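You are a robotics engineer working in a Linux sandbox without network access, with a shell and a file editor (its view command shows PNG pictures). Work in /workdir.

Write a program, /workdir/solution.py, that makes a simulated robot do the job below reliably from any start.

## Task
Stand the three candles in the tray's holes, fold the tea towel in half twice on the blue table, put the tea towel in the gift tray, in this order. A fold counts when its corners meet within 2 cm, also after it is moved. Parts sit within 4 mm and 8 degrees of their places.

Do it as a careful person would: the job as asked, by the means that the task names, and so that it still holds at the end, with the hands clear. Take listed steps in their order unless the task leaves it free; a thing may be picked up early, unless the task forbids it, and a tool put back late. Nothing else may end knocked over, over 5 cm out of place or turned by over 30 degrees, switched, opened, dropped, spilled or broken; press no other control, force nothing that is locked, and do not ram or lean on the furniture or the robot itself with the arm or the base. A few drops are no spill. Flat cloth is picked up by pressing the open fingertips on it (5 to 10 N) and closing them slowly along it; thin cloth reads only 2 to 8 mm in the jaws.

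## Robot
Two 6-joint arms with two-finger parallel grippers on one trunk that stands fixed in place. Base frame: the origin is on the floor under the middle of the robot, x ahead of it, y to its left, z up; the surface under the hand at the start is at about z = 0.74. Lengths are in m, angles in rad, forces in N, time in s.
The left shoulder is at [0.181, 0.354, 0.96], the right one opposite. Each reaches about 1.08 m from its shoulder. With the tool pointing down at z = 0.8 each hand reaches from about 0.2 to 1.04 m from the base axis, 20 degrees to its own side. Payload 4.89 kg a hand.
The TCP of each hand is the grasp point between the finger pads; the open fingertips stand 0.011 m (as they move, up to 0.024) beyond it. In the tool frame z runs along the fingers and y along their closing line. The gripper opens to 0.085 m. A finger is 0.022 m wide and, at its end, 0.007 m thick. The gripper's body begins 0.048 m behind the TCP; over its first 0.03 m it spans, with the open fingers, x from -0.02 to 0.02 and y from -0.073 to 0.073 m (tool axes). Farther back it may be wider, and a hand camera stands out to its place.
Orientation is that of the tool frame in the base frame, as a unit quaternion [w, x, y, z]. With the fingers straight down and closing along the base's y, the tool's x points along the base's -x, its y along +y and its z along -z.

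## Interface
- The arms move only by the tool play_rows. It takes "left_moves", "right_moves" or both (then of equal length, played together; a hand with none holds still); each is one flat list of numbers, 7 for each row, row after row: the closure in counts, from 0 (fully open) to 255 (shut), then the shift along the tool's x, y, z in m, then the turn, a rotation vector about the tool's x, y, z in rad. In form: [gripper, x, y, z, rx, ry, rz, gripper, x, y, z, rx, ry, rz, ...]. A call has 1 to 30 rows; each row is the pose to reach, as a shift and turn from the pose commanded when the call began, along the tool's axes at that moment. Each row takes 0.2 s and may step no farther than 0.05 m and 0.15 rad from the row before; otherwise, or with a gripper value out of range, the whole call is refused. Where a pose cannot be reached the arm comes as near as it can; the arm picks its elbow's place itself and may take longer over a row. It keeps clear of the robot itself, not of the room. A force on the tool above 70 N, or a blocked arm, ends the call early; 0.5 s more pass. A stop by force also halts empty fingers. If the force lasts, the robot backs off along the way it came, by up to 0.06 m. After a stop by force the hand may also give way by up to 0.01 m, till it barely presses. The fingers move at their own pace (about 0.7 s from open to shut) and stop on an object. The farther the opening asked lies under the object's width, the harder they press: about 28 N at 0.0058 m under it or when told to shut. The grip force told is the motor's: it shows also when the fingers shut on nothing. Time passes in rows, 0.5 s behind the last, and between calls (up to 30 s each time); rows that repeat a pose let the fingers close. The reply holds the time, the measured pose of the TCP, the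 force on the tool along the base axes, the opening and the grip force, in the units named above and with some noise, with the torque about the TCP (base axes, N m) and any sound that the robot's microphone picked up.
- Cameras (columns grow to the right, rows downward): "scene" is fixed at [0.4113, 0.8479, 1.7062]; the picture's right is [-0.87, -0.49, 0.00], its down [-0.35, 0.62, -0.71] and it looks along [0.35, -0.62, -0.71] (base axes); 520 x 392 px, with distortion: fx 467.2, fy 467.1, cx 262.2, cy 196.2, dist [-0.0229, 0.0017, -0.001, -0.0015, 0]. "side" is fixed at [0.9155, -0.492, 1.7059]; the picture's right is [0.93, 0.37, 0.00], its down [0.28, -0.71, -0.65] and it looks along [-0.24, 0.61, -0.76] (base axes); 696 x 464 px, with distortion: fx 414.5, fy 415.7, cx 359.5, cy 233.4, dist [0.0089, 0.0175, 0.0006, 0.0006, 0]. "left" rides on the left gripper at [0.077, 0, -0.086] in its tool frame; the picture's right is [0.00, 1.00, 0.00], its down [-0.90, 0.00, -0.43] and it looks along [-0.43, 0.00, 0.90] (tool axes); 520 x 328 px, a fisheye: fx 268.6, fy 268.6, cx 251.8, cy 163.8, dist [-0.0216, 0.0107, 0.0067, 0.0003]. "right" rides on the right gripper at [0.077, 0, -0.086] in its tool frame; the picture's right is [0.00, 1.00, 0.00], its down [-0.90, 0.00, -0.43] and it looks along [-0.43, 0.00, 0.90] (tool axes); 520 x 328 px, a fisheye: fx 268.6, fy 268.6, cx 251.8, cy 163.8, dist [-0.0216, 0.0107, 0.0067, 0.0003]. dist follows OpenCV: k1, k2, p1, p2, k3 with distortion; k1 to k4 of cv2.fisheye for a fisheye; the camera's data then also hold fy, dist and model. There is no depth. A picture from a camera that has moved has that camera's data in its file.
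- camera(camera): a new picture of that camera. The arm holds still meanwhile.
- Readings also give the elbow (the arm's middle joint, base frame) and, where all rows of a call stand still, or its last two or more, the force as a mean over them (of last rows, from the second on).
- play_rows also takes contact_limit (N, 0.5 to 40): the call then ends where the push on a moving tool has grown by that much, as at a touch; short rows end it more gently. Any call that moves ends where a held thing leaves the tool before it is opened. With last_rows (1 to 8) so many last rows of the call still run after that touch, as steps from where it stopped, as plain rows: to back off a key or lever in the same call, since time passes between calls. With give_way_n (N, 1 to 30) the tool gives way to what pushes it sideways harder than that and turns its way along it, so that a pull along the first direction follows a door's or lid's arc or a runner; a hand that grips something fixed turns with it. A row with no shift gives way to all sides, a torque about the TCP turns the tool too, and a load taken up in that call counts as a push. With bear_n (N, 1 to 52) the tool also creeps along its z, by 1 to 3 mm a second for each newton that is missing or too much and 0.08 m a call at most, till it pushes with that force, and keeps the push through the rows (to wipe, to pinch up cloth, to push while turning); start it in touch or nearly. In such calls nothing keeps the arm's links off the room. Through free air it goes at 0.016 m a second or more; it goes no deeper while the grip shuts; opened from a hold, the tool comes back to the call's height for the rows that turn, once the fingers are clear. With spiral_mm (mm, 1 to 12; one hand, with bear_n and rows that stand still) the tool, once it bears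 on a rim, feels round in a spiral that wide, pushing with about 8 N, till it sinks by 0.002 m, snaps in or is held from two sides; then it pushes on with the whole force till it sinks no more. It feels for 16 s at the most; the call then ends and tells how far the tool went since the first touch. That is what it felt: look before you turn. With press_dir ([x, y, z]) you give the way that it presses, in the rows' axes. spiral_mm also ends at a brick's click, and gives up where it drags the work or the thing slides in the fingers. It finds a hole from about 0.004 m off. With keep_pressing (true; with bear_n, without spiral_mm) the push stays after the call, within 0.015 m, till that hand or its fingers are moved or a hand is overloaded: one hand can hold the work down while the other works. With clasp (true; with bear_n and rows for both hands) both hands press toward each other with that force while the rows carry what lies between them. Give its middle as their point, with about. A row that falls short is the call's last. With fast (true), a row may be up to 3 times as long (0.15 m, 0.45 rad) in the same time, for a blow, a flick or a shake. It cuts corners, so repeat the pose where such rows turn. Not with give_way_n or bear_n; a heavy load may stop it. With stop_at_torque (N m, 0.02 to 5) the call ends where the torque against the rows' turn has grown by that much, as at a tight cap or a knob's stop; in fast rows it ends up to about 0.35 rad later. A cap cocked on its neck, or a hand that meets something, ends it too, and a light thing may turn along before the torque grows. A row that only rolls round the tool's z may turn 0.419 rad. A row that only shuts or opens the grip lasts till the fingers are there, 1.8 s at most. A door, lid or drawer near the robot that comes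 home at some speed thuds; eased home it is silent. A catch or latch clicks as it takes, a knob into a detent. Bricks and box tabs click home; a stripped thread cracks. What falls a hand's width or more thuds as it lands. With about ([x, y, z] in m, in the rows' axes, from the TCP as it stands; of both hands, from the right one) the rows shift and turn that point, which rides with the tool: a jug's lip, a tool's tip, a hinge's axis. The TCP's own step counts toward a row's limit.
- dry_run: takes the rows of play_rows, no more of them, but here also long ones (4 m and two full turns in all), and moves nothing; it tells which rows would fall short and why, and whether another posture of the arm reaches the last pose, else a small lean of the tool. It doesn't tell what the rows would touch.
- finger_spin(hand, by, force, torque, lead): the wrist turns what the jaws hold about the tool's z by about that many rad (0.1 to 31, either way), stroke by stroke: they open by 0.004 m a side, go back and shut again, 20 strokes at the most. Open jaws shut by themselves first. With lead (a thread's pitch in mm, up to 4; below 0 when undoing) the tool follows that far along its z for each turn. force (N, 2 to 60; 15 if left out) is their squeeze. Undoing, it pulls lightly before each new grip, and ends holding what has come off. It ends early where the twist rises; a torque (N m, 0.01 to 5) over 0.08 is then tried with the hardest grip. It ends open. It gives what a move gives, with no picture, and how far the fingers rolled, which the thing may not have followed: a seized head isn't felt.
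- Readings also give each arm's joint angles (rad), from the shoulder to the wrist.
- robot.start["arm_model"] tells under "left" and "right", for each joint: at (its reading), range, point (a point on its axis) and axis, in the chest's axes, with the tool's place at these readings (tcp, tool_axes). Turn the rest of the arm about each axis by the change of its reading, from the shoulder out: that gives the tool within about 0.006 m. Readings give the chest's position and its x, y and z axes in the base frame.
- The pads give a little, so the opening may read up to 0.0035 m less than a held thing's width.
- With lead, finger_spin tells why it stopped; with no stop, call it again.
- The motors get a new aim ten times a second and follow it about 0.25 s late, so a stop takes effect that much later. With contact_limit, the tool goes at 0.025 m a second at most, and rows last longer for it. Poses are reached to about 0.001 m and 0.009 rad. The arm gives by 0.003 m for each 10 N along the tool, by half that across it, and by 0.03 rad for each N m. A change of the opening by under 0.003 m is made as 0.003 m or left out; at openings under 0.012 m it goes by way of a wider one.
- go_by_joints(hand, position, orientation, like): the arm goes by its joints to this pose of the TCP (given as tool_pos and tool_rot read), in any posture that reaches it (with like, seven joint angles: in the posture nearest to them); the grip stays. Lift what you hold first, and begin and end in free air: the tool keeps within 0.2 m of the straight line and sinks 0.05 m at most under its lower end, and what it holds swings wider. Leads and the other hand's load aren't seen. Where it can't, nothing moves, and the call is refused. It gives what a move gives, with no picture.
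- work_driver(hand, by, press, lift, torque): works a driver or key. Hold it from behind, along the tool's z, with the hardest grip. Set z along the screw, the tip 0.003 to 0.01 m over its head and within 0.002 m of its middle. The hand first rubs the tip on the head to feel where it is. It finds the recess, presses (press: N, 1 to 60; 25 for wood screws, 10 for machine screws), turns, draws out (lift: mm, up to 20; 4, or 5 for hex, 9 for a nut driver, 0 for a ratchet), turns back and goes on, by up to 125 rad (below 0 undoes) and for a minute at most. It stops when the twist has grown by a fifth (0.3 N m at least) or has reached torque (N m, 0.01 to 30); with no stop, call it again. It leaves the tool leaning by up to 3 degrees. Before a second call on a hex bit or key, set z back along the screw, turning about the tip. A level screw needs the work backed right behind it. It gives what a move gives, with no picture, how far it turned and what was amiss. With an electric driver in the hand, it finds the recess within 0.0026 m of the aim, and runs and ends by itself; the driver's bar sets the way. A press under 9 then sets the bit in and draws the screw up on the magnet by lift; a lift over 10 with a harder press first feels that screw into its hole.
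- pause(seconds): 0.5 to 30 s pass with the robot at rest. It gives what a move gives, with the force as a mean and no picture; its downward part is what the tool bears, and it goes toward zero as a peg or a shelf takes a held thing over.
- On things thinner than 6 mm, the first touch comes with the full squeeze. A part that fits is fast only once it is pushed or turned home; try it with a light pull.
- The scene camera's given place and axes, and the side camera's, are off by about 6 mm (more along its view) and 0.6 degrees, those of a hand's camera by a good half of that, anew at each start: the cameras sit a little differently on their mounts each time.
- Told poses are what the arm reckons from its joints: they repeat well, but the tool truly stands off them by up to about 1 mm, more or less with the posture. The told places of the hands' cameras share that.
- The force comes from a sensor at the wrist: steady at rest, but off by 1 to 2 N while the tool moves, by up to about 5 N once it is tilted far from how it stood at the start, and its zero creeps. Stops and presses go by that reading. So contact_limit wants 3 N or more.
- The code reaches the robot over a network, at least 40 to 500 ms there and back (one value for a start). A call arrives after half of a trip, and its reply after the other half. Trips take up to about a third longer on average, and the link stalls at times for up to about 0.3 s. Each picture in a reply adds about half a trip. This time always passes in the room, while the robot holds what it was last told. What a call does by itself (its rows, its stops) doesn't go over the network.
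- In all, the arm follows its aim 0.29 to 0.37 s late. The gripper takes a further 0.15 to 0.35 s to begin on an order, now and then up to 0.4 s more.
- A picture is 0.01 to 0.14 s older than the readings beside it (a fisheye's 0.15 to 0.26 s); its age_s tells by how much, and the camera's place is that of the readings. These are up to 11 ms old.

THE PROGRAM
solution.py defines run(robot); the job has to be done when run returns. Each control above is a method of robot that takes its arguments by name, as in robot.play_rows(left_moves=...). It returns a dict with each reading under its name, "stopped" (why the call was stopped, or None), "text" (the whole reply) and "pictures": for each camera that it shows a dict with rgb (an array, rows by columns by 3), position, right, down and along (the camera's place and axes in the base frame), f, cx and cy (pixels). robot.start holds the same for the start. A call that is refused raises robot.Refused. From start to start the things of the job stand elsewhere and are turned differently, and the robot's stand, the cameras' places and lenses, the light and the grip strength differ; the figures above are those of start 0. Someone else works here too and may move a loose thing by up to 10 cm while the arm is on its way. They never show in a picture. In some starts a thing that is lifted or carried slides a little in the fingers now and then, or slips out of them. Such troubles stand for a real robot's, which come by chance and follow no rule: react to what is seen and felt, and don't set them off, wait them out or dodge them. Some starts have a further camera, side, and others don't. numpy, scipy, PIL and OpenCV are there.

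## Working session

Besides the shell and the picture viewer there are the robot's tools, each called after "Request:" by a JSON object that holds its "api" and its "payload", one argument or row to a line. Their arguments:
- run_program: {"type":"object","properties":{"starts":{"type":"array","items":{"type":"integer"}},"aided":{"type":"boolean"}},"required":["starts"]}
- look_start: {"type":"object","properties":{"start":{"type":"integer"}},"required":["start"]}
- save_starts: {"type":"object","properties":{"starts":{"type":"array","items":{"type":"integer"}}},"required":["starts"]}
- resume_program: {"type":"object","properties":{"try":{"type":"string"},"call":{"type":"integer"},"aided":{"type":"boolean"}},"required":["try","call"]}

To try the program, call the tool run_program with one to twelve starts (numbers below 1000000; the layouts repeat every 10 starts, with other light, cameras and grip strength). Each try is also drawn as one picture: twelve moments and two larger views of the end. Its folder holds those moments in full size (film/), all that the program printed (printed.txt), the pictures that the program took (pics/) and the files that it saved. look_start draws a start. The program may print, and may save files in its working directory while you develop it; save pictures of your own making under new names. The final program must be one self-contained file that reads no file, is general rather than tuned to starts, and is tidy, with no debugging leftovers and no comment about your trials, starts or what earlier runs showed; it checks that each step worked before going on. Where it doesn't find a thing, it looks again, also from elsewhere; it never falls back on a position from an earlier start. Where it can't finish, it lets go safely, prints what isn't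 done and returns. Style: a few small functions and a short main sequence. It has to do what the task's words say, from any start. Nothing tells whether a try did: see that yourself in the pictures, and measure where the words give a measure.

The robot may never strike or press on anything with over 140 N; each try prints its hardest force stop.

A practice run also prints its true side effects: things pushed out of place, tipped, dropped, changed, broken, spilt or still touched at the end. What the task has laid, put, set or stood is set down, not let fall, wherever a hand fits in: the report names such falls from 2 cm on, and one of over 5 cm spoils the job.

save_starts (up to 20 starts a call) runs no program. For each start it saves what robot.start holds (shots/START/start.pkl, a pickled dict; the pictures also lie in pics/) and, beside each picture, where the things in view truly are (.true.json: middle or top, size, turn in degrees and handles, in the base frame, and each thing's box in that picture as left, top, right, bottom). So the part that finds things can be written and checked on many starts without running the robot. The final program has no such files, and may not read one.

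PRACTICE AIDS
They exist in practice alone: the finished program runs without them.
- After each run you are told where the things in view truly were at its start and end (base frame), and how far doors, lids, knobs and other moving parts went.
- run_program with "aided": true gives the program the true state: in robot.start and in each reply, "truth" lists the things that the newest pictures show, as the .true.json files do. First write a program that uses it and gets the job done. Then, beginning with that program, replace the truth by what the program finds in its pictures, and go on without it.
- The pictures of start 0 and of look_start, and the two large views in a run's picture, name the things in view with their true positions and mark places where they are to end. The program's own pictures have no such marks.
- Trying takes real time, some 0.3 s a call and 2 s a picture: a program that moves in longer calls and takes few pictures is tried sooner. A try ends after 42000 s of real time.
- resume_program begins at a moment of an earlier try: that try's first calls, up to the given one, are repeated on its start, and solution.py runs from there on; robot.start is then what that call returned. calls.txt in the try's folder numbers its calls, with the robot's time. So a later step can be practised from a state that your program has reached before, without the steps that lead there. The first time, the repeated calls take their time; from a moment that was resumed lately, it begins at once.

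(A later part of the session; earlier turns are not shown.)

```bash
cd /workdir; cat src/candles.py src/towelsee.py
```

```text
CANDLE_GRIP = CANDLE_HEIGHT - 0.012  # the grasp point above the candle's foot
CLEAR_Z = TABLE_Z + 0.14  # empty fingers pass over everything at this height
FAR_AWAY = (9, 9)
VIEWPOINTS = [(0, 0), (0.12, 0.08), (-0.12, -0.08), (0.08, -0.1)]  # shifts of a survey: to the left, and outwards


class Scene:
    """What is known of the table and the things on it."""

    def __init__(self, table, tray):
        self.table, self.tray = table, tray
        self.candles, self.seated, self.neighbours, self.clutter = [], [], [], np.zeros((0, 2))
        self.fixtures = None

    def room(self, points, ignoring):
        """How far these points are from the things on the table, but for the one at `ignoring`."""
        others = self.clutter[(np.linalg.norm(self.clutter - ignoring, axis=1) > 0.075)
                              & ~in_tray(self.tray, self.clutter, 0.04)]
        rims = [candle + circle(CANDLE_RADIUS) for candle in self.neighbours]
        return spatial.KDTree(np.vstack([others, *rims, *self.seated, FAR_AWAY])).query(points)[0]


def reach_pose(hand, xy, z, most=0.95, turn=0.0):
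    """The pose at this point with the least tilt that the arm reaches; None if there is none."""
    for lean in np.arange(0, most + 0.01, 0.05):
        pose = pose_at((*xy, z), bearing(hand, xy) + turn, lean)
        if spare_reach(hand, pose) > (0.012 if lean < 0.62 else 0.003):
            return pose
    return None


def nearer_hand(xy):
    return min(HANDS, key=lambda hand: distance_to(hand, xy))


def raised(pose, z):
    return np.array([*pose[:2], z, *pose[3:]])


def route(arms, hand, goal):
    """The way of an empty hand to a pose: up first, and down last."""
    here = arms.aim[hand]
    return [within_reach(hand, raised(pose, CLEAR_Z)) for pose in (here, goal) if pose[2] < CLEAR_Z - 0.01] + [goal]


def least_gap(poses, stages):
    """How near the arms come when the hands go from these poses through these stages."""
    gaps = []
    for stage in stages:
        ends = {**poses, **stage}
        gaps.append(arm_gap({hand: np.linspace(poses[hand], ends[hand], 12) for hand in HANDS}).min())
        poses = ends
    return min(gaps)


def go(arms, goals, opening=JAW_SPAN):
    """Takes the empty hands to their poses, or to rest; one after the other where they might meet."""
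    poses = {**arms.rest, **goals}
    turns = [[{hand: poses[hand]} for hand in order] for order in itertools.permutations(HANDS)]
    plans = [[poses], *turns, *([{hand: arms.rest[hand] for hand in last}, first, last] for first, last in turns)]
    for stage in max(plans, key=lambda plan: min(least_gap(arms.aim, plan), 0.25)):
        for _ in range(3):
            arms.move({hand: route(arms, hand, pose) for hand, pose in stage.items()}, jaws=dict.fromkeys(goals, opening))
            if all(np.linalg.norm(arms.pose(hand)[:3] - pose[:3]) < 0.025 for hand, pose in stage.items()):
                break
        else:
            arms.log("STUCK")  # dev
            raise Stuck


def look_at(arms, targets, distance, yaw=None, slant=0.3, offset=0.3):
    """A view of each hand's target from this near, or from as near as the arm gets."""
    def nearest_pose(hand):
        poses = (view_pose(hand, targets[hand], distance + more, yaw, slant, offset) for more in (0, 0.1, 0.2, 0.4))
        return next((pose for pose in poses if pose is not None), arms.rest[hand])

    go(arms, {hand: nearest_pose(hand) for hand in targets})
    return [arms.look(hand) for hand in targets]


def survey(arms, middle, yaw, attempt=0, distance=0.6):
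    """One view of each half of the table; from other places with each attempt."""
    left, out = VIEWPOINTS[attempt % len(VIEWPOINTS)]
    frame = Frame(middle, towards(yaw))
    targets = {hand: at_height(frame.at(left + 0.27 * SIDE[hand], out), TABLE_Z) for hand in HANDS}
    return look_at(arms, targets, distance, yaw, 0.3, 0.2)


def note_things(scene, views):
    """Updates the standing candles and the covered places of the table from these views."""
    scene.candles = []
    for view in views:
        for candle in find_candles(view, scene.table, scene.tray):
            if (np.linalg.norm(candle - view.position[:2]) < 0.65 and any(reach_pose(hand, candle, CLEAR_Z) is not None for hand in HANDS)
                    and all(np.linalg.norm(candle - known) > 0.035 for known in scene.candles)):
                scene.candles.append(candle)
    grid = table_grid(scene.table, 0.005, 0.015)
    blue = np.max([view.sample(view.blue(), at_height(grid, TABLE_Z)) for view in views], axis=0)
    scene.clutter = grid[opened(blue < 0.4, 2)]


def find_scene(arms):
    """Finds the table, the tray and the candles; None if they aren't to be seen."""
    start = [View(picture) for picture in arms.robot.start["pictures"].values()]
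    middle = np.median(table_points(start), axis=0)
    for attempt in range(len(VIEWPOINTS)):
        views = survey(arms, middle - 0.12 * unit(middle), heading(middle), attempt)
        table = find_table(views)
        trays = [tray for view in views if table and (tray := find_tray(view, table))]
        if trays:
            arms.rest = {hand: rest_pose(hand, bearing(hand, table.at(SIDE[hand] * table.length / 2, 0))) for hand in HANDS}
            scene = Scene(table, trays[-1])
            note_things(scene, views)
            back = scene.clutter[table.uv(scene.clutter)[:, 1] > table.depth - 0.15]
            scene.fixtures = spatial.KDTree(np.vstack([back, FAR_AWAY]))
            pickle.dump(dict(table=vars(scene.table), tray=vars(scene.tray), back=back), open("scene.pkl", "wb"))  # dev
            return scene
    return None


def free_spot(scene, candle, hands, reach, room, edge=0.08):
    """A place for this candle on the table, with room round it and within reach of these hands."""
    grid = table_grid(scene.table, 0.01, edge).reshape(-1, 2)
    grid = grid[~in_tray(scene.tray, grid, room)]
    far = np.max([distance_to(hand, grid) for hand in hands], axis=0)
    cost = (8 * np.maximum(far - reach, 0) + 10 * (far > reach + 0.115) + 0.5 * np.linalg.norm(grid - candle, axis=1)
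            - 25 * np.minimum(scene.room(grid, candle), room))
    return grid[cost.argmin()]


def carry_way(scene, hand, start, end):
    """The way of a candle's foot from start to end: round what lies between or, failing that, over it."""
    ways = []
    for detour in np.arange(-0.24, 0.25, 0.03):
        share = np.linspace(0, 1, int((np.linalg.norm(end - start) + 2 * abs(detour)) / 0.035) + 2)[:, None]
        way = start + share * (end - start) + detour * np.sin(np.pi * share) * across(unit(end - start))
        height = np.where(in_tray(scene.tray, way, 0.065), TRAY_RIM + 0.022, TABLE_Z + 0.022)
        height[1:-1][scene.room(way[1:-1], start) < 0.05] = TABLE_Z + 0.11
        height = np.maximum(height, ndimage.maximum_filter1d(height, 3) - 0.02)
        depth, far = scene.table.uv(way)[:, 1], distance_to(hand, way)
        astray = depth.min() < min(0.06, depth[0], depth[-1]) or far.max() > max(0.88, far[0], far[-1])
        ways.append((np.sum(height - TABLE_Z) + 9 * astray * abs(detour) / 0.03, np.column_stack([way, height])))
    return min(ways, key=lambda entry: entry[0])[1]


def holds_candle(arms, hand):
    return 0.036 < arms.width(hand) < 0.05


def sight_candle(arms, scene, hand, spot):
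    """Looks closely for a standing candle near this spot and returns its exact place, or None."""
    for _ in range(3):
        view, = look_at(arms, {hand: at_height(spot, TABLE_Z + CANDLE_HEIGHT)}, 0.23)
        seen = [candle for candle in find_candles(view, scene.table, scene.tray) if np.linalg.norm(candle - spot) < 0.15]
        nearest, *scene.neighbours = sorted(seen, key=lambda candle: np.linalg.norm(candle - spot)) or [None]
        if nearest is None or np.linalg.norm(nearest - spot) < 0.03:
            return nearest
        spot = nearest
    return None


def grip_turn(scene, hand, spot):
    """How far the hand is to turn from the arm's direction so that its fingers pass the candles nearby."""
    def room(turn):
        fingers = spot + np.outer([-0.04, 0.04], across(towards(bearing(hand, spot) + turn)))
        return spatial.distance.cdist(fingers, [*scene.neighbours, FAR_AWAY]).min()

    turns = [turn for turn in (0, 0.4, -0.4, 0.8, -0.8, 1.2, -1.2) if reach_pose(hand, spot, CLEAR_Z, turn=turn) is not None]
    return max(turns, key=lambda turn: min(room(turn), 0.044), default=0)


def grasp_candle(arms, hand, pose, opening=0.068):
    go(arms, {hand: raised(pose, pose[2] + 0.04)}, opening)
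    if not arms.move({hand: [pose]}, contact_limit=5):
        arms.grip({hand: 0.03})
    arms.log(f"grasp {pose}", hand)  # dev
    return holds_candle(arms, hand)


def carry_candle(arms, scene, hand, start, end, floor):
    """Takes the candle at start and brings it over end. Returns whether the hand still holds it."""
    turn = grip_turn(scene, hand, start)
    poses = [reach_pose(hand, xy, z, turn=by) for xy, by in ((start, turn), (end, 0)) for z in (TABLE_Z + CANDLE_GRIP, CLEAR_Z)]
    if any(pose is None for pose in poses):
        return False
    tilt = max(pose[4] for pose in poses)
    feet = [(*start, TABLE_Z), *carry_way(scene, hand, start, end), (*end, floor + 0.035)]
    turns = np.interp(range(len(feet)), [2, len(feet) - 0.99], [turn, 0])
    way = [pose_at((x, y, z + CANDLE_GRIP), bearing(hand, (x, y)) + by, tilt) for (x, y, z), by in zip(feet, turns)]
    if grasp_candle(arms, hand, way[0]):
        arms.move({hand: way[1:]})
    arms.log(f"carried to {end} top {max(f[2] for f in feet):.3f}", hand)  # dev
    return holds_candle(arms, hand)


def let_go(arms, hand):
    arms.grip({hand: max(0.056, arms.jaws[hand])})
    arms.move({hand: [raised(arms.aim[hand], max(CLEAR_Z, arms.aim[hand][2]))]})


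def lower(arms, hand, z, force=6):
    """Lowers the hand towards this height till what it holds touches."""
    arms.move({hand: [raised(arms.aim[hand], z - 0.004)]}, contact_limit=force)
    arms.log("lowered " + arms.text()[:40], hand)  # dev


def seat_candle(arms, hand):
    """Lowers the held candle into the hole under it, feeling for the hole if it meets the rim. Returns whether it is in."""
    def seated():
        return (arms.pose(hand)[2] < TRAY_FLOOR + CANDLE_GRIP + 0.005
                or held_lid_height(arms.look(hand), arms.pose(hand)) < TRAY_FLOOR + CANDLE_HEIGHT + 0.006)

    for force in (6, 12):
        lower(arms, hand, TRAY_FLOOR + CANDLE_GRIP, force)
        if seated():
            return True
    down = axes(arms.aim[hand]).T @ [0, 0, -1]
    arms.play({hand: [(arms.aim[hand], arms.jaws[hand])] * 2}, bear_n=8, spiral_mm=5, press_dir=list(map(float, down)))
    arms.log("spiral " + arms.text(), hand)  # dev
    return seated()


def put_back(arms, hand, spot):
    """Stands the held candle on the table again."""
    back = pose_at((*spot, TABLE_Z + CANDLE_GRIP + 0.035), bearing(hand, spot), arms.aim[hand][4])
    arms.move({hand: [within_reach(hand, raised(pose, CLEAR_Z + 0.04)) for pose in (arms.aim[hand], back)] + [back]})
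    arms.log("PUT BACK")  # dev
    lower(arms, hand, TABLE_Z + CANDLE_GRIP)


def sight_holes(arms, scene):
    """Looks closely at the insert; returns the places of its empty holes, or None if it isn't seen."""
    for distance in (0.26, 0.26, 0.45, 0.26):
        view, = look_at(arms, {"right": at_height(scene.tray.origin, INSERT_TOP)}, distance, scene.tray.yaw, 0.2, 0.25)
        expected, tray = scene.tray.origin, find_tray(view, scene.table)
        scene.tray = tray or scene.tray
        if tray and distance < 0.3 and np.linalg.norm(tray.origin - expected) < 0.04:
            shade = np.log(view.rgb[..., 0] + 10)
            fits = [fit_disc(view, shade, tray.at(k * HOLE_PITCH, 0.003), HOLE_RADIUS, INSERT_TOP) for k in (-1, 0, 1)]
            scene.seated = [tray.at(k * HOLE_PITCH, 0) for k, (_, clarity) in zip((-1, 0, 1), fits) if clarity <= 0.35]
            arms.log(f"holes {fits}")  # dev
            return [hole for hole, clarity in fits if clarity > 0.35]
    return None


def relay_candle(arms, scene, spot):
    """The left hand brings a candle to where the right one reaches it; returns that place, or None."""
    spot = sight_candle(arms, scene, "left", spot)
    if spot is None:
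        return None
    relay = free_spot(scene, spot, HANDS, 0.9, 0.07)
    scene.clutter = scene.clutter[np.linalg.norm(scene.clutter - spot, axis=1) > 0.05]
    held = carry_candle(arms, scene, "left", spot, relay, TABLE_Z)
    if held:
        lower(arms, "left", TABLE_Z + CANDLE_GRIP)
    let_go(arms, "left")
    return relay if held else None


def fetch_candle(arms, scene, spot, hole):
    """Stands the candle near this spot in the hole. Returns whether all went as meant."""
    if reach_pose("right", spot, CLEAR_Z, most=0.5) is None:
        spot = relay_candle(arms, scene, spot)
    if spot is None or (spot := sight_candle(arms, scene, "right", spot)) is None:
        return False
    held = carry_candle(arms, scene, "right", spot, hole, INSERT_TOP)
    scene.clutter = scene.clutter[np.linalg.norm(scene.clutter - spot, axis=1) > 0.05]
    seated = held and tray_in_place(arms.look("right"), scene.tray) and seat_candle(arms, "right")
    if not seated and holds_candle(arms, "right"):
        put_back(arms, "right", spot)
    let_go(arms, "right")
    return seated


def lying_grip(middle, foot, floor):
    """The grip across a lying candle that leans most towards its foot: that lean, the hand and the pose."""
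    place = (*(middle - 0.015 * foot), floor + CANDLE_RADIUS + 0.01)
    for sign in (1, -1):
        for lean in np.arange(0.5, -0.61, -0.05):
            for hand in reversed(HANDS):
                pose = pose_at(place, near_bearing(hand, place, heading(sign * foot)), sign * lean)
                if min(spare_reach(hand, pose), spare_reach(hand, raised(pose, CLEAR_Z))) > 0.012:
                    return min(lean, sign), hand, pose
    return None


def stand_up_candle(arms, scene, views):
    """Stands a fallen candle up again or, if no hand can lean enough for that, lays it where one can."""
    hints = [hint for view in views if (hint := find_fallen(view, scene.table, scene.tray))]
    if not hints:
        return
    middle = max(hints, key=lambda hint: hint[0])[1]
    floor = TRAY_FLOOR if in_tray(scene.tray, middle) else TABLE_Z
    view, = look_at(arms, {nearer_hand(middle): at_height(middle, floor)}, 0.3, slant=0.05, offset=0.2)
    fallen = find_fallen(view, scene.table, scene.tray)
    arms.log(f"fallen {fallen} {fallen and lying_grip(*fallen[1:], floor)}")  # dev
    if not fallen or fallen[0] < 2.2 or not (grip := lying_grip(*fallen[1:], floor)):
        return
    lean, hand, start = grip
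    spot = free_spot(scene, middle, [hand], 0.78, 0.15, edge=0.18)
    yaw = bearing(hand, spot) + np.copysign(np.pi / 2, start[3] - bearing(hand, start))
    end = (pose_at((*spot, TABLE_Z + 0.052), yaw, lean - np.pi / 2) if lean > 0.19
           else pose_at((*spot, TABLE_Z + 0.032), yaw, start[4]))
    if grasp_candle(arms, hand, start, 0.058):
        arms.move({hand: [raised(start, CLEAR_Z), raised(end, CLEAR_Z + 0.02), raised(end, end[2] + 0.025)]})
        lower(arms, hand, end[2] - 0.01)
    let_go(arms, hand)


def place_candle(arms, scene, holes, attempt):
    """One try at filling the first of these holes; it looks for the candles first if none are known."""
    if not scene.candles or not holes:
        views = survey(arms, scene.table.at(0.03, 0.22), scene.table.yaw, attempt)
        note_things(scene, views)
        arms.log(f"candles {scene.candles}")  # dev
        if not scene.candles or not holes:
            stand_up_candle(arms, scene, views)
            return
    scene.candles.sort(key=lambda candle: -distance_to("right", candle))
    if not fetch_candle(arms, scene, scene.candles.pop(), holes[0]):
        scene.candles = []


def place_candles(arms, scene):
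    """Returns whether all three holes have their candles."""
    for attempt in range(16):
        with contextlib.suppress(Stuck):
            holes = sight_holes(arms, scene)
            if holes == []:
                return True
            place_candle(arms, scene, holes, attempt)
    return False


TOWEL_LENGTH, TOWEL_WIDTH = 0.494, 0.354
STRIPES = (0.021, 0.038)  # from the short edges


class Corner:
    """A corner of the towel, with the directions in which its long and its short edge leave it."""

    def __init__(self, place, long, short, likeness=0.0):
        self.place, self.long, self.short, self.likeness = place, long, short, likeness
        self.inward = unit(long + short)


def blunt_corner(place, inward, likeness):
    return Corner(place, unit(inward + across(inward)), unit(inward - across(inward)), likeness)


def colour_map(view, points):
    """How much warmer, redder and yellower than the bare table these points look."""
    colours = np.array([view.sample(view.excess(*pair), points) for pair in ("rb", "rg", "gb")])
    bare = colours[0] < -0.08
    return colours - (np.median(colours[:, bare], axis=1)[:, None, None] if bare.any() else 0)


class Cloth:
    """The towel as it shows from above, put together from the nearest of the views at each place."""

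    STEP = 0.002

    def __init__(self, scene, views):
        self.table, self.views, self.grid = scene.table, views, table_grid(scene.table, self.STEP, 0.012)
        floor = on_tray_floor(scene.tray, self.grid)
        points = np.dstack([self.grid, np.where(floor, TRAY_FLOOR, TABLE_Z) + 0.003])
        nearness = np.array([view.sample(view.clear, points) / np.sum((points - view.position) ** 2, axis=-1)
                             for view in views])
        best = nearness.argmax(axis=0)
        self.rgb = np.choose(best[..., None], [view.sample(view.rgb, points) for view in views])  # dev
        warmth, red, yellow = np.choose(best, [colour_map(view, points) for view in views])
        covered = (nearness.max(axis=0) > 0.5) & (np.maximum(warmth / 0.225, red / 0.2) > 0.55)
        wooden = np.abs(yellow - 0.28) < 0.12
        covered &= ~in_tray(scene.tray, self.grid, 0.025) | (floor & ~wooden)
        covered[covered] = scene.fixtures.query(self.grid[covered], distance_upper_bound=0.02)[0] > 0.01
        inside = ndimage.binary_fill_holes(largest(opened(covered, 1)))
        warmth, red = (image - np.median(image[inside | ~inside.any()]) for image in (warmth, red))
        self.mask, self.red = np.float32(inside), np.float32(np.clip(red / 0.14, 0, 1))
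        self.printed = self.mask * ((warmth > 0.12) | (red > 0.09))
        self.points, self.rim = self.grid[inside], self.grid[inside & ~ndimage.binary_erosion(inside)]
        self.share = len(self.points) * self.STEP ** 2 / (TOWEL_LENGTH * TOWEL_WIDTH)
        self.corners = self.find_corners() if len(self.points) else []

    def at(self, image, xy):
        """The values of one of this map's images at these places."""
        u, v = np.moveaxis(self.table.uv(xy) - self.table.uv(self.grid[0, 0]), -1, 0) / self.STEP
        return ndimage.map_coordinates(image, [v, u], order=1)

    def extent(self, start, direction):
        """How far the cloth goes on from start in this direction."""
        lines = Frame(start, direction).grid((-0.015, 0.016), (0.0005, 0.5), 0.001)
        return 0.001 * np.median(self.at(self.mask, lines).sum(axis=0))

    def corner_likeness(self, places, long, short):
        """From 0 to 1: how well the outline and the stripes fit corners that lie flat."""
        def mean(image, a, b):
            a, b = (np.ravel(values)[:, None, None] for values in np.meshgrid(a, b))
            return self.at(image, places + a * long + b * short).mean(axis=0)

        along, stripes = np.linspace(0.005, 0.055, 6), np.array(STRIPES)
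        edges = [mean(self.mask, *inner) - mean(self.mask, *outer)
                 for inner, outer in (((0.004, along), (-0.004, along)), ((along, 0.004), (along, -0.004)))]
        gaps = np.array([0.01, stripes.mean(), 0.049])
        striped = np.max([mean(self.red, stripes + off, along) - mean(self.red, gaps + off, along)
                          for off in (-0.002, 0, 0.002)], axis=0)
        return (edges[0] + edges[1] + 2 * striped) / 4

    def find_corners(self):
        """The corners that lie flat and free, clearest first."""
        tips = self.rim[self.at(cv2.blur(self.mask, (15, 15)), self.rim) < 0.42]
        inward = heading((self.at(self.mask, tips[:, None] + circle(0.025)) @ circle(1)).T)
        found = []
        for turn, side in itertools.product(np.radians(np.arange(-15, 16, 5)), (np.pi / 4, -np.pi / 4)):
            long, short = towards(inward + turn - side).T, towards(inward + turn + side).T
            places = tips - 0.001 * (long + short)
            found += [Corner(*fit) for fit in zip(places, long, short, self.corner_likeness(places, long, short)) if fit[3] > 0.7]
        corners = []
        for corner in sorted(found, key=lambda corner: -corner.likeness):
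            if all(np.linalg.norm(corner.place - other.place) > 0.03 for other in corners):
                corners.append(corner)
        return corners

    def handles(self):
        """The corners; then the places where the outline juts out: the sharper and more striped, the likelier."""
        kernel = np.float32(disc(0.04 / self.STEP))
        cover = self.at(cv2.filter2D(self.mask, -1, kernel / kernel.sum()), self.rim)
        stripes = self.grid[self.mask * cv2.morphologyEx(self.red, cv2.MORPH_TOPHAT, disc(3)) > 0.4]
        handles = list(self.corners)
        for share, place in sorted(zip(cover, self.rim), key=lambda entry: entry[0]):
            if share < 0.44 and all(np.linalg.norm(place - handle.place) > 0.045 for handle in handles):
                inward = unit(self.points[np.linalg.norm(self.points - place, axis=1) < 0.05].mean(axis=0) - place + 1e-9)
                striped = min(np.sum(np.linalg.norm(stripes - place, axis=1) < 0.05) / 40, 1)
                handles.append(blunt_corner(place, inward, 0.35 * min((0.5 - share) / 0.25, 1) + 0.25 * striped))
        return handles

    def overlaid(self, corner):
        """Higher where another layer lies across this corner's long edge: its print shows in the edge's plain margin."""
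        def cost(slant):
            def mean(image, insets, length):
                a, b = (values[..., None] for values in np.meshgrid(np.arange(0.05, length, 0.004), insets))
                return self.at(image, corner.place + a * corner.long + (b + slant * a) * corner.short).mean()

            outline = mean(self.mask, 0.004, 0.11) - mean(self.mask, -0.004, 0.11)
            return mean(self.printed, np.arange(0.004, 0.03, 0.004), 0.36) + 0.3 * (1 - outline)

        return min(map(cost, np.arange(-0.14, 0.15, 0.02)))

    def long_edges(self):
        """Pairs of handles at the ends of a long edge, those that lie most freely first."""
        handles, pairs = self.handles(), []
        for corner in self.corners:
            end = corner.place + (TOWEL_LENGTH - 0.025) * corner.long
            other = min(handles, key=lambda handle: np.linalg.norm(handle.place - end))
            if np.linalg.norm(other.place - end) < 0.11:
                pairs.append((corner, other))
        return sorted(pairs, key=lambda pair: self.overlaid(pair[0]) - 0.1 * pair[1].likeness)

    def long_edge(self):
        """A frame at the middle of a long edge that lies straight between two corners, v into the cloth; or None."""
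        for first, second in itertools.combinations(self.corners, 2):
            span = second.place - first.place
            if (abs(np.linalg.norm(span) - TOWEL_LENGTH) < 0.02 and first.short @ second.short > 0.9
                    and min(first.long @ unit(span), -second.long @ unit(span)) > 0.95):
                return Frame(first.place + span / 2, across(span) * np.sign(across(span) @ first.short))
        return None
```

```bash
cd /workdir; cat src/towel.py src/fold1.py
```

```text
FINGER = 0.0245  # the shut fingertips beyond the grasp point
CLOTH_Z = TABLE_Z + 0.001
DIAGONAL = np.hypot(TOWEL_LENGTH, TOWEL_WIDTH)
RUN_UP = 0.1  # how much farther than its length the cloth is drawn while it is laid


def tip_pose(xy, height, yaw, tilt=0.0, roll=0.0):
    """The pose that has the lowest edge of the shut fingertips this high above the cloth on the table."""
    pose = pose_at((*xy, CLOTH_Z + height + 0.011 * abs(np.sin(tilt)) + 0.008 * abs(np.sin(roll))), yaw, tilt, roll)
    pose[:3] -= FINGER * axes(pose)[:, 2]
    return pose


def fingertips(pose):
    return (pose[:3] + FINGER * axes(pose)[:, 2])[:2]


def finger_retreat(opening):
    """How much shorter the fingers are at this opening than when shut."""
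    return 1.6 * opening ** 2


def reach_tip(hand, xy, height, yaw, tilt=None, roll=None):
    """The pose with the fingertips at this point. What isn't given of tilt and roll is as small as the reach allows."""
    free = np.array([tilt is None, roll is None])
    helpful = unit(free * towards(bearing(hand, xy) - yaw + 1e-9)) * np.sign(distance_to(hand, xy) - 0.5)
    poses = (tip_pose(xy, height, yaw, *np.where(free, lean * helpful, (tilt or 0, roll or 0)))
             for lean in np.arange(0, 0.6 + min(7 * height, 0.7), 0.05))
    return within_reach(hand, max(poses, key=lambda pose: min(spare_reach(hand, pose), 0.01)))


def reach_margin(hand, xy, height=0.0):
    """Roughly how much farther out or in the fingertips could go at this height above the table."""
    distance = distance_to(hand, xy)
    return np.minimum(np.interp(height, [0, 0.1, 0.35, 0.62], [1.04, 1.09, 1.09, 1.0]) - distance, distance - 0.3)


def free_margin(scene, xy):
    """How far these points are from the tray's side of the table and from the things at the back."""
    beside = scene.tray.uv(xy)[..., 0] * np.sign(scene.tray.uv(scene.table.origin)[0]) - 0.158
    return np.minimum(beside, scene.fixtures.query(xy, distance_upper_bound=0.08)[0] - 0.03)


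def edge_margin(scene, xy):
    u, v = np.moveaxis(scene.table.uv(xy), -1, 0)
    return np.minimum(scene.table.length / 2 - np.abs(u), np.minimum(v, scene.table.depth - v)) - 0.012


class Lane(Frame):
    """Where hanging cloth is laid down: it will cover v from -length to 0. holds: the u of each hand."""

    def __init__(self, origin, deep, length, holds, over_edge, score=0.0):
        super().__init__(origin, deep)
        self.length, self.holds, self.over_edge, self.score = length, holds, over_edge, score

    def way(self, rest, sweep):
        """Place (v) and height of the fingertips. The lower edge is swept back by the table's edge or by its top."""
        start, length = -self.length - RUN_UP, self.length
        touch = (start, sweep) if self.over_edge else (0.03 - length, length - 0.035)
        return [(start, length + 0.025), touch, (-0.06, 0.03), (0, rest)]


def find_lane(scene, length, width, holds, then=(), yaw=None, ahead=None, over_edge=0.3):
    """The best lane for cloth of this size. then: (hand, u, v) that is to be well within reach afterwards;
    yaw: the line along which it needs no turning of the cloth; ahead: the direction that it is to have, roughly;
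    over_edge: the merit of drawing the cloth up over the table's near edge."""
    middles, turns = table_grid(scene.table, 0.02).reshape(-1, 2), scene.table.yaw + np.radians(np.arange(0, 360, 7.5))
    middles = middles[free_margin(scene, middles) > 0]
    origin, deep = np.repeat(middles, len(turns), axis=0), np.tile(towards(turns).T, (len(middles), 1))
    left, sides, start = deep[:, ::-1] * [-1, 1], np.linspace(-width / 2, width / 2, 4), -length - RUN_UP
    laid = np.array([origin + u * left + v * deep for u in sides for v in np.linspace(-length, 0.02, 5)])
    hung = np.array([origin + u * left + start * deep for u in sides])
    room = np.min([*free_margin(scene, laid), *edge_margin(scene, laid), *(free_margin(scene, hung) + 0.03)], axis=0)
    beyond = scene.table.uv(hung)[..., 1].max(axis=0) < -0.045
    merit = 2 * np.minimum(room, 0.03) + np.where(beyond, over_edge, -0.3 * (edge_margin(scene, hung).min(axis=0) < 0))
    merit -= 0 if yaw is None else 0.03 * np.abs(left @ towards(yaw))
    merit -= 0 if ahead is None else np.maximum(0.6 - deep @ ahead, 0)
    scores = []
    for sign in (1, -1):
        ends = [{hand: origin + sign * u * left + v * deep for hand, u in holds.items()} for v in (start, 0)]
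        reach = np.min([reach_margin(hand, places[hand], height) for places, height in zip(ends, (length, 0)) for hand in holds]
                       + [reach_margin(hand, origin + sign * u * left + v * deep) - 0.08 for hand, u, v in then], axis=0)
        apart = np.min([arm_gap(places) for places in ends], axis=0) - 0.2 if len(holds) == 2 else 1
        scores.append(merit + np.minimum(reach, 0.1) + 0.5 * np.minimum(apart, 0.1)
                      + 20 * np.minimum(np.minimum(room, reach), np.minimum(apart, 0)))
        scene.dev = getattr(scene, "dev", [])[-1:] + [(room, reach, apart + 0 * room)]  # dev
    mirrored, best = np.unravel_index(np.argmax(scores), np.shape(scores))
    lane = Lane(origin[best], deep[best], length, {hand: -u if mirrored else u for hand, u in holds.items()}, beyond[best], np.max(scores))
    lane.info = f"{np.round(scene.table.uv(origin[best]), 2)} {np.degrees(wrap(heading(deep[best]) - scene.table.yaw)):.0f} room {room[best]:.3f} reach {scene.dev[mirrored][1][best]:.3f} apart {scene.dev[mirrored][2][best]:.2f} edge {lane.over_edge}"  # dev
    return lane


def press_on(arms, poses, opening):
    """Sets the open fingertips down on the cloth under these poses."""
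    go(arms, {hand: raised(pose, pose[2] + 0.025) for hand, pose in poses.items()}, opening)
    for hand, pose in poses.items():
        arms.move({hand: [raised(pose, pose[2] - 0.016)]}, contact_limit=4)


def pinch(arms, poses, opening):
    """Presses the open fingertips on the cloth under these poses and shuts them along it."""
    press_on(arms, poses, opening)
    arms.move({hand: [raised(arms.aim[hand], arms.aim[hand][2] - 0.0015)] for hand in poses})
    rise = max(finger_retreat(opening) - 0.006, 0)
    arms.play({hand: [(raised(arms.aim[hand], arms.aim[hand][2] + share * rise), (1 - share) * opening)
                      for share in (1 / 3, 2 / 3, 1)] for hand in poses})
    arms.log(f"pinched {opening}", *poses)  # dev


def lift(arms, places, height, yaws, tilt=None):
    """Raises the held cloth till it hangs, and takes each hand over its place."""
    ways = {}
    for hand, there in places.items():
        start = arms.aim[hand]
        here = fingertips(start)
        ways[hand] = [within_reach(hand, raised(start, start[2] + 0.03))] + [
            reach_tip(hand, here + share * (there - here), rise * height, start[3] + share * (yaws[hand] - start[3]), tilt)
            for share, rise in ((0.1, 0.5), (0.4, 1), (0.7, 1), (1, 1))]
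    arms.move(ways, cloth=True)
    arms.log("lifted", *places)  # dev


def hand_gap(arms):
    return fingertips(arms.pose("left")) - fingertips(arms.pose("right"))


def stretch(arms, most):
    """Moves the hands apart till the cloth between them is taut. Returns their distance then, or None."""
    shift = np.r_[unit(hand_gap(arms)) * (most - np.linalg.norm(hand_gap(arms))) / 2, 0, 0, 0, 0]
    ends = {hand: [within_reach(hand, arms.aim[hand] + SIDE[hand] * shift)] for hand in HANDS}
    taut = arms.move(ends, cloth=True, contact_limit=3)
    arms.log(f"taut {np.linalg.norm(hand_gap(arms)):.3f} {bool(taut)}", *HANDS)  # dev
    return np.linalg.norm(hand_gap(arms)) if taut else None


def lay(arms, lane, way, yaws, tilt=None, speed=0.2):
    """Lays the hanging cloth down, drawing it along so that its lower edge trails."""
    arms.move({hand: [reach_tip(hand, lane.at(u, v), height, yaws[hand], tilt) for v, height in way]
               for hand, u in lane.holds.items()}, speed, cloth=True)
    arms.log("laid", *lane.holds)  # dev


def release(arms, strokes, opening=0.04):
    """Opens the fingers and draws each hand off by its stroke, which lays the pinched fold flat."""
    arms.grip(dict.fromkeys(strokes, opening))
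    arms.move({hand: [within_reach(hand, arms.aim[hand] + np.r_[stroke, rise, 0, 0, 0]) for rise in (0.002, 0.06)]
               for hand, stroke in strokes.items()}, speed=0.12)


def see_towel(arms, scene, attempt=0):
    """The cloth as both hands see it from above the free part of the table."""
    middle = scene.table.at(0.15, 0.2)
    return Cloth(scene, survey(arms, middle, (scene.table.yaw + heading(middle)) / 2, attempt, 0.56))


def see_closer(arms, scene, cloth, places):
    """The same cloth, with each hand's place seen from near by."""
    targets = {hand: at_height(xy, TABLE_Z) for hand, xy in places.items()}
    return Cloth(scene, cloth.views + look_at(arms, targets, 0.36, slant=0.15, offset=0.2))


CORNER_INSET, CORNER_OPENING = 0.04, 0.06


def grip_point(corner):
    return corner.place + CORNER_INSET * corner.inward


def pinchable(scene, hand, corner):
    xy = grip_point(corner)
    return (reach_margin(hand, xy) > -0.03 and edge_margin(scene, xy) > 0.015 and scene.fixtures.query(xy)[0] > 0.01
            and (on_tray_floor(scene.tray, xy, 0.06) or not in_tray(scene.tray, xy, 0.04)))


def corner_grip(hand, corner):
    """The pose that pinches this corner along its middle line, the cloth on the side of the other hand."""
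    xy = grip_point(corner)
    turn = np.clip(wrap(heading(corner.inward) + SIDE[hand] * np.pi / 2 - bearing(hand, xy)), -2.6, 2.6)
    for share in (1, 0.75, 0.5, 0.25, 0):
        askew = wrap(turn, np.pi) * (1 - share)
        pose = reach_tip(hand, xy, 0, bearing(hand, xy) + np.clip(turn - askew, -2.6, 2.6), roll=0)
        if np.linalg.norm(fingertips(pose) - xy) < 0.001:
            return pose
    return reach_tip(hand, xy, 0, bearing(hand, xy), roll=0)


def share_out(scene, pairs):
    """The first of these pairs of handles that the two hands can pinch together, by hands; or None."""
    for pair in pairs:
        for grips in (dict(zip(HANDS, pair)), dict(zip(HANDS, pair[::-1]))):
            if (all(pinchable(scene, hand, corner) for hand, corner in grips.items())
                    and arm_gap({hand: grip_point(corner) for hand, corner in grips.items()}) > 0.2):
                return grips
    return None


def far_pairs(handles):
    """Pairs of handles that lie far apart, the likeliest to be corners first."""
    def length(pair):
        return np.linalg.norm(pair[0].place - pair[1].place)

    pairs = [pair for pair in itertools.combinations(handles, 2) if length(pair) > 0.38]
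    return sorted(pairs, key=lambda pair: -pair[0].likeness - pair[1].likeness - 3 * min(length(pair), 0.52))


def single_grip(scene, cloth):
    """The likeliest corner that a hand can pinch, or else a place on the cloth's outline or inside it; by hand."""
    inner = [blunt_corner(place, unit(cloth.points.mean(axis=0) - place + 1e-9), likeness)
             for places, likeness in ((cloth.rim[::20], 0), (cloth.points[::200], -0.1)) for place in places]
    choices = [(hand, handle) for handle in cloth.handles() + inner for hand in HANDS if pinchable(scene, hand, handle)]
    handy = max(HANDS, key=lambda hand: trail_lane(scene, hand).score)
    return dict(sorted(choices, key=lambda choice: choice[1].likeness + 0.5 * (choice[0] == handy))[-1:])


def trail_lane(scene, hand):
    return find_lane(scene, DIAGONAL - 0.04, 0.16, {hand: 0}, [(OTHER[hand], 0, -0.55)],
                     ahead=np.array([0, SIDE[hand]]), over_edge=-0.3)


def trail(arms, scene, hand):
    """Lays the cloth that hangs from one hand out in a line. Returns where its held end is."""
    lane = trail_lane(scene, hand)
    arms.log(f"trail {hand} {lane.info}")  # dev
    yaws = {hand: near_bearing(hand, lane.origin, lane.yaw - SIDE[hand] * np.pi / 2)}
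    lift(arms, {hand: lane.at(0, -lane.length - RUN_UP)}, lane.length + 0.025, yaws)
    lay(arms, lane, lane.way(0.002, lane.length / 2), yaws)
    release(arms, {hand: 0.035 * lane.deep})
    return [lane.origin]


def spread_lane(scene, length, gap):
    """The lane for cloth that hangs this far down from two points this far apart."""
    return find_lane(scene, length, gap + 0.09, {hand: SIDE[hand] * (gap - 0.008) / 2 for hand in HANDS},
                     [(hand, SIDE[hand] * min(gap, 0.45) / 2, -length) for hand in HANDS])


def side_yaws(lane):
    return dict.fromkeys(HANDS, heading(-across(lane.left * np.sign(lane.holds["left"]))))


def spread(arms, scene, length):
    """Stretches the cloth between the hands and lays it down. Returns where its held ends are."""
    lane, slack = spread_lane(scene, length, 0.42), np.linalg.norm(hand_gap(arms)) - 0.015
    lift(arms, {hand: lane.at(np.sign(u) * slack / 2, -0.22) for hand, u in lane.holds.items()}, 0.38, side_yaws(lane))
    if gap := stretch(arms, DIAGONAL - 0.03):
        lane = spread_lane(scene, length, gap)
    arms.log(f"spread {lane.info}")  # dev
    way = [(0.05 - length, length + 0.07), *lane.way(0.002, length / 2)]
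    lay(arms, lane, way, side_yaws(lane))
    release(arms, {hand: 0.035 * unit(lane.deep + np.sign(u) * lane.left) for hand, u in lane.holds.items()})
    return [lane.at(u, 0) for u in lane.holds.values()]


def open_out(arms, scene, cloth, last):
    """One step towards a flat towel: by a long edge, else by the ends of a trail, else by one corner.
    last: where the points lie that were held in the step before; returns those of this step."""
    def held_last(corner):
        return any(np.linalg.norm(corner.place - place) < 0.1 for place in last)

    edges = [pair for pair in cloth.long_edges() if cloth.share > 0.45 and not all(map(held_last, pair))]
    by_edge = share_out(scene, edges)
    grips = by_edge or (len(last) == 1 and share_out(scene, far_pairs(cloth.handles()))) or single_grip(scene, cloth)
    if not grips:
        return []
    arms.log(f"chosen {'E' if by_edge else ''}" + " ".join(f"{h[0]}{np.linalg.norm(cloth.true[:, :2] - k.place, axis=1).argmin()}:{k.likeness:.2f}/{1000 * np.linalg.norm(cloth.true[:, :2] - k.place, axis=1).min():.0f}" for h, k in grips.items()))  # dev
    pinch(arms, {hand: corner_grip(hand, corner) for hand, corner in grips.items()}, CORNER_OPENING)
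    return spread(arms, scene, 0.33 if by_edge else 0.3) if len(grips) == 2 else trail(arms, scene, *grips)


def depth_at(cloth, edge, u):
    """How far the cloth reaches from its straight edge at this place."""
    return 0.02 + cloth.extent(edge.at(u, 0.02), edge.deep)


def end_at(cloth, edge, sign, v):
    """The point of the towel's short edge on this side that is this far from its straight long edge."""
    return edge.at(sign * (0.15 + cloth.extent(edge.at(sign * 0.15, v), sign * edge.left)), v)


def flat_edge(cloth):
    """The straight long edge of the towel if more than the half next to it lies flat, with its stripes in view."""
    edge = cloth.long_edge()
    if edge is None or depth_at(cloth, edge, 0) < 0.235:
        return None
    insets = np.arange(0.004, 0.058, 0.002)
    for sign, v in itertools.product((1, -1), (0.06, 0.12, 0.16, 0.19, 0.21)):
        end = end_at(cloth, edge, sign, v)
        red = cloth.at(cloth.red, end - sign * np.outer(insets, edge.left))
        cloth.dev = getattr(cloth, "dev", []) + [(round(1000 * abs(edge.uv(end)[0])), round(float(red.sum()), 1), round(1000 * red @ insets / (red.sum() + 1e-9)))]  # dev
        if (abs(sign * edge.uv(end)[0] - TOWEL_LENGTH / 2) > 0.035 or red.sum() < 4
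                or abs(red @ insets / red.sum() - np.mean(STRIPES) - 0.002) > 0.008):
            return None
    return edge


def crease_grip(hand, xy, crease):
    """The pose that pinches up a fold along this direction."""
    return reach_tip(hand, xy, 0, near_bearing(hand, xy, heading(crease), np.pi), roll=0)


def turned(yaw, crease):
    """The yaw nearest to this one that has the held fold along the direction crease."""
    return yaw + wrap(heading(crease) - yaw, np.pi)


def fold_lengthwise(arms, scene, cloth, edge):
    """Lifts the flat towel by the middles of its short edges and lays it down doubled. Returns the lane, or None."""
    signs = max((dict(zip(HANDS, order)) for order in ((1, -1), (-1, 1))),
                key=lambda signs: arm_gap({hand: edge.at(sign * 0.23, 0.18) for hand, sign in signs.items()}))
    cloth = see_closer(arms, scene, cloth, {hand: edge.at(sign * 0.22, 0.1) for hand, sign in signs.items()})
    edge = cloth.long_edge()
    if edge is None:
        return None
    corners = {hand: edge.at(sign * TOWEL_LENGTH / 2, 0) for hand, sign in signs.items()}
    ends = {hand: corner + TOWEL_WIDTH / 2 * unit(end_at(cloth, edge, signs[hand], TOWEL_WIDTH / 2) - corner)
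            for hand, corner in corners.items()}
    crease = unit(ends["left"] - ends["right"])
    poses = {hand: crease_grip(hand, ends[hand] - SIDE[hand] * 0.016 * crease, crease) for hand in HANDS}
    arms.log(f"ends {[np.round(1000 * edge.uv(e)) for e in ends.values()]} true {np.round(1000 * edge.uv(cloth_truth(arms))).astype(int).tolist()} off {[np.round(1000 * edge.uv(fingertips(e))) for e in poses.values()]}")  # dev
    if any(abs(edge.deep @ (fingertips(poses[hand]) - ends[hand])) > 0.003 for hand in HANDS):
        return None
    pinch(arms, poses, 0.055)
    length, slack = TOWEL_WIDTH / 2 - 0.005, np.linalg.norm(hand_gap(arms)) - 0.006
    lane = find_lane(scene, length, TOWEL_LENGTH, {hand: SIDE[hand] * slack / 2 for hand in HANDS}, [("right", 0, 0)], edge.yaw)
    arms.log(f"fold1 {lane.info}")  # dev
    yaws = {hand: turned(pose[3], lane.left) for hand, pose in poses.items()}
    lift(arms, {hand: lane.at(u, 0.03 - length) for hand, u in lane.holds.items()}, length + 0.06, yaws)
    gap = stretch(arms, TOWEL_LENGTH + 0.01) or slack
    lane.holds = {hand: np.sign(u) * (gap - 0.005) / 2 for hand, u in lane.holds.items()}
    lay(arms, lane, lane.way(0.003, length / 2), yaws)
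    release(arms, dict.fromkeys(HANDS, 0.005 * lane.deep))
    return lane
```

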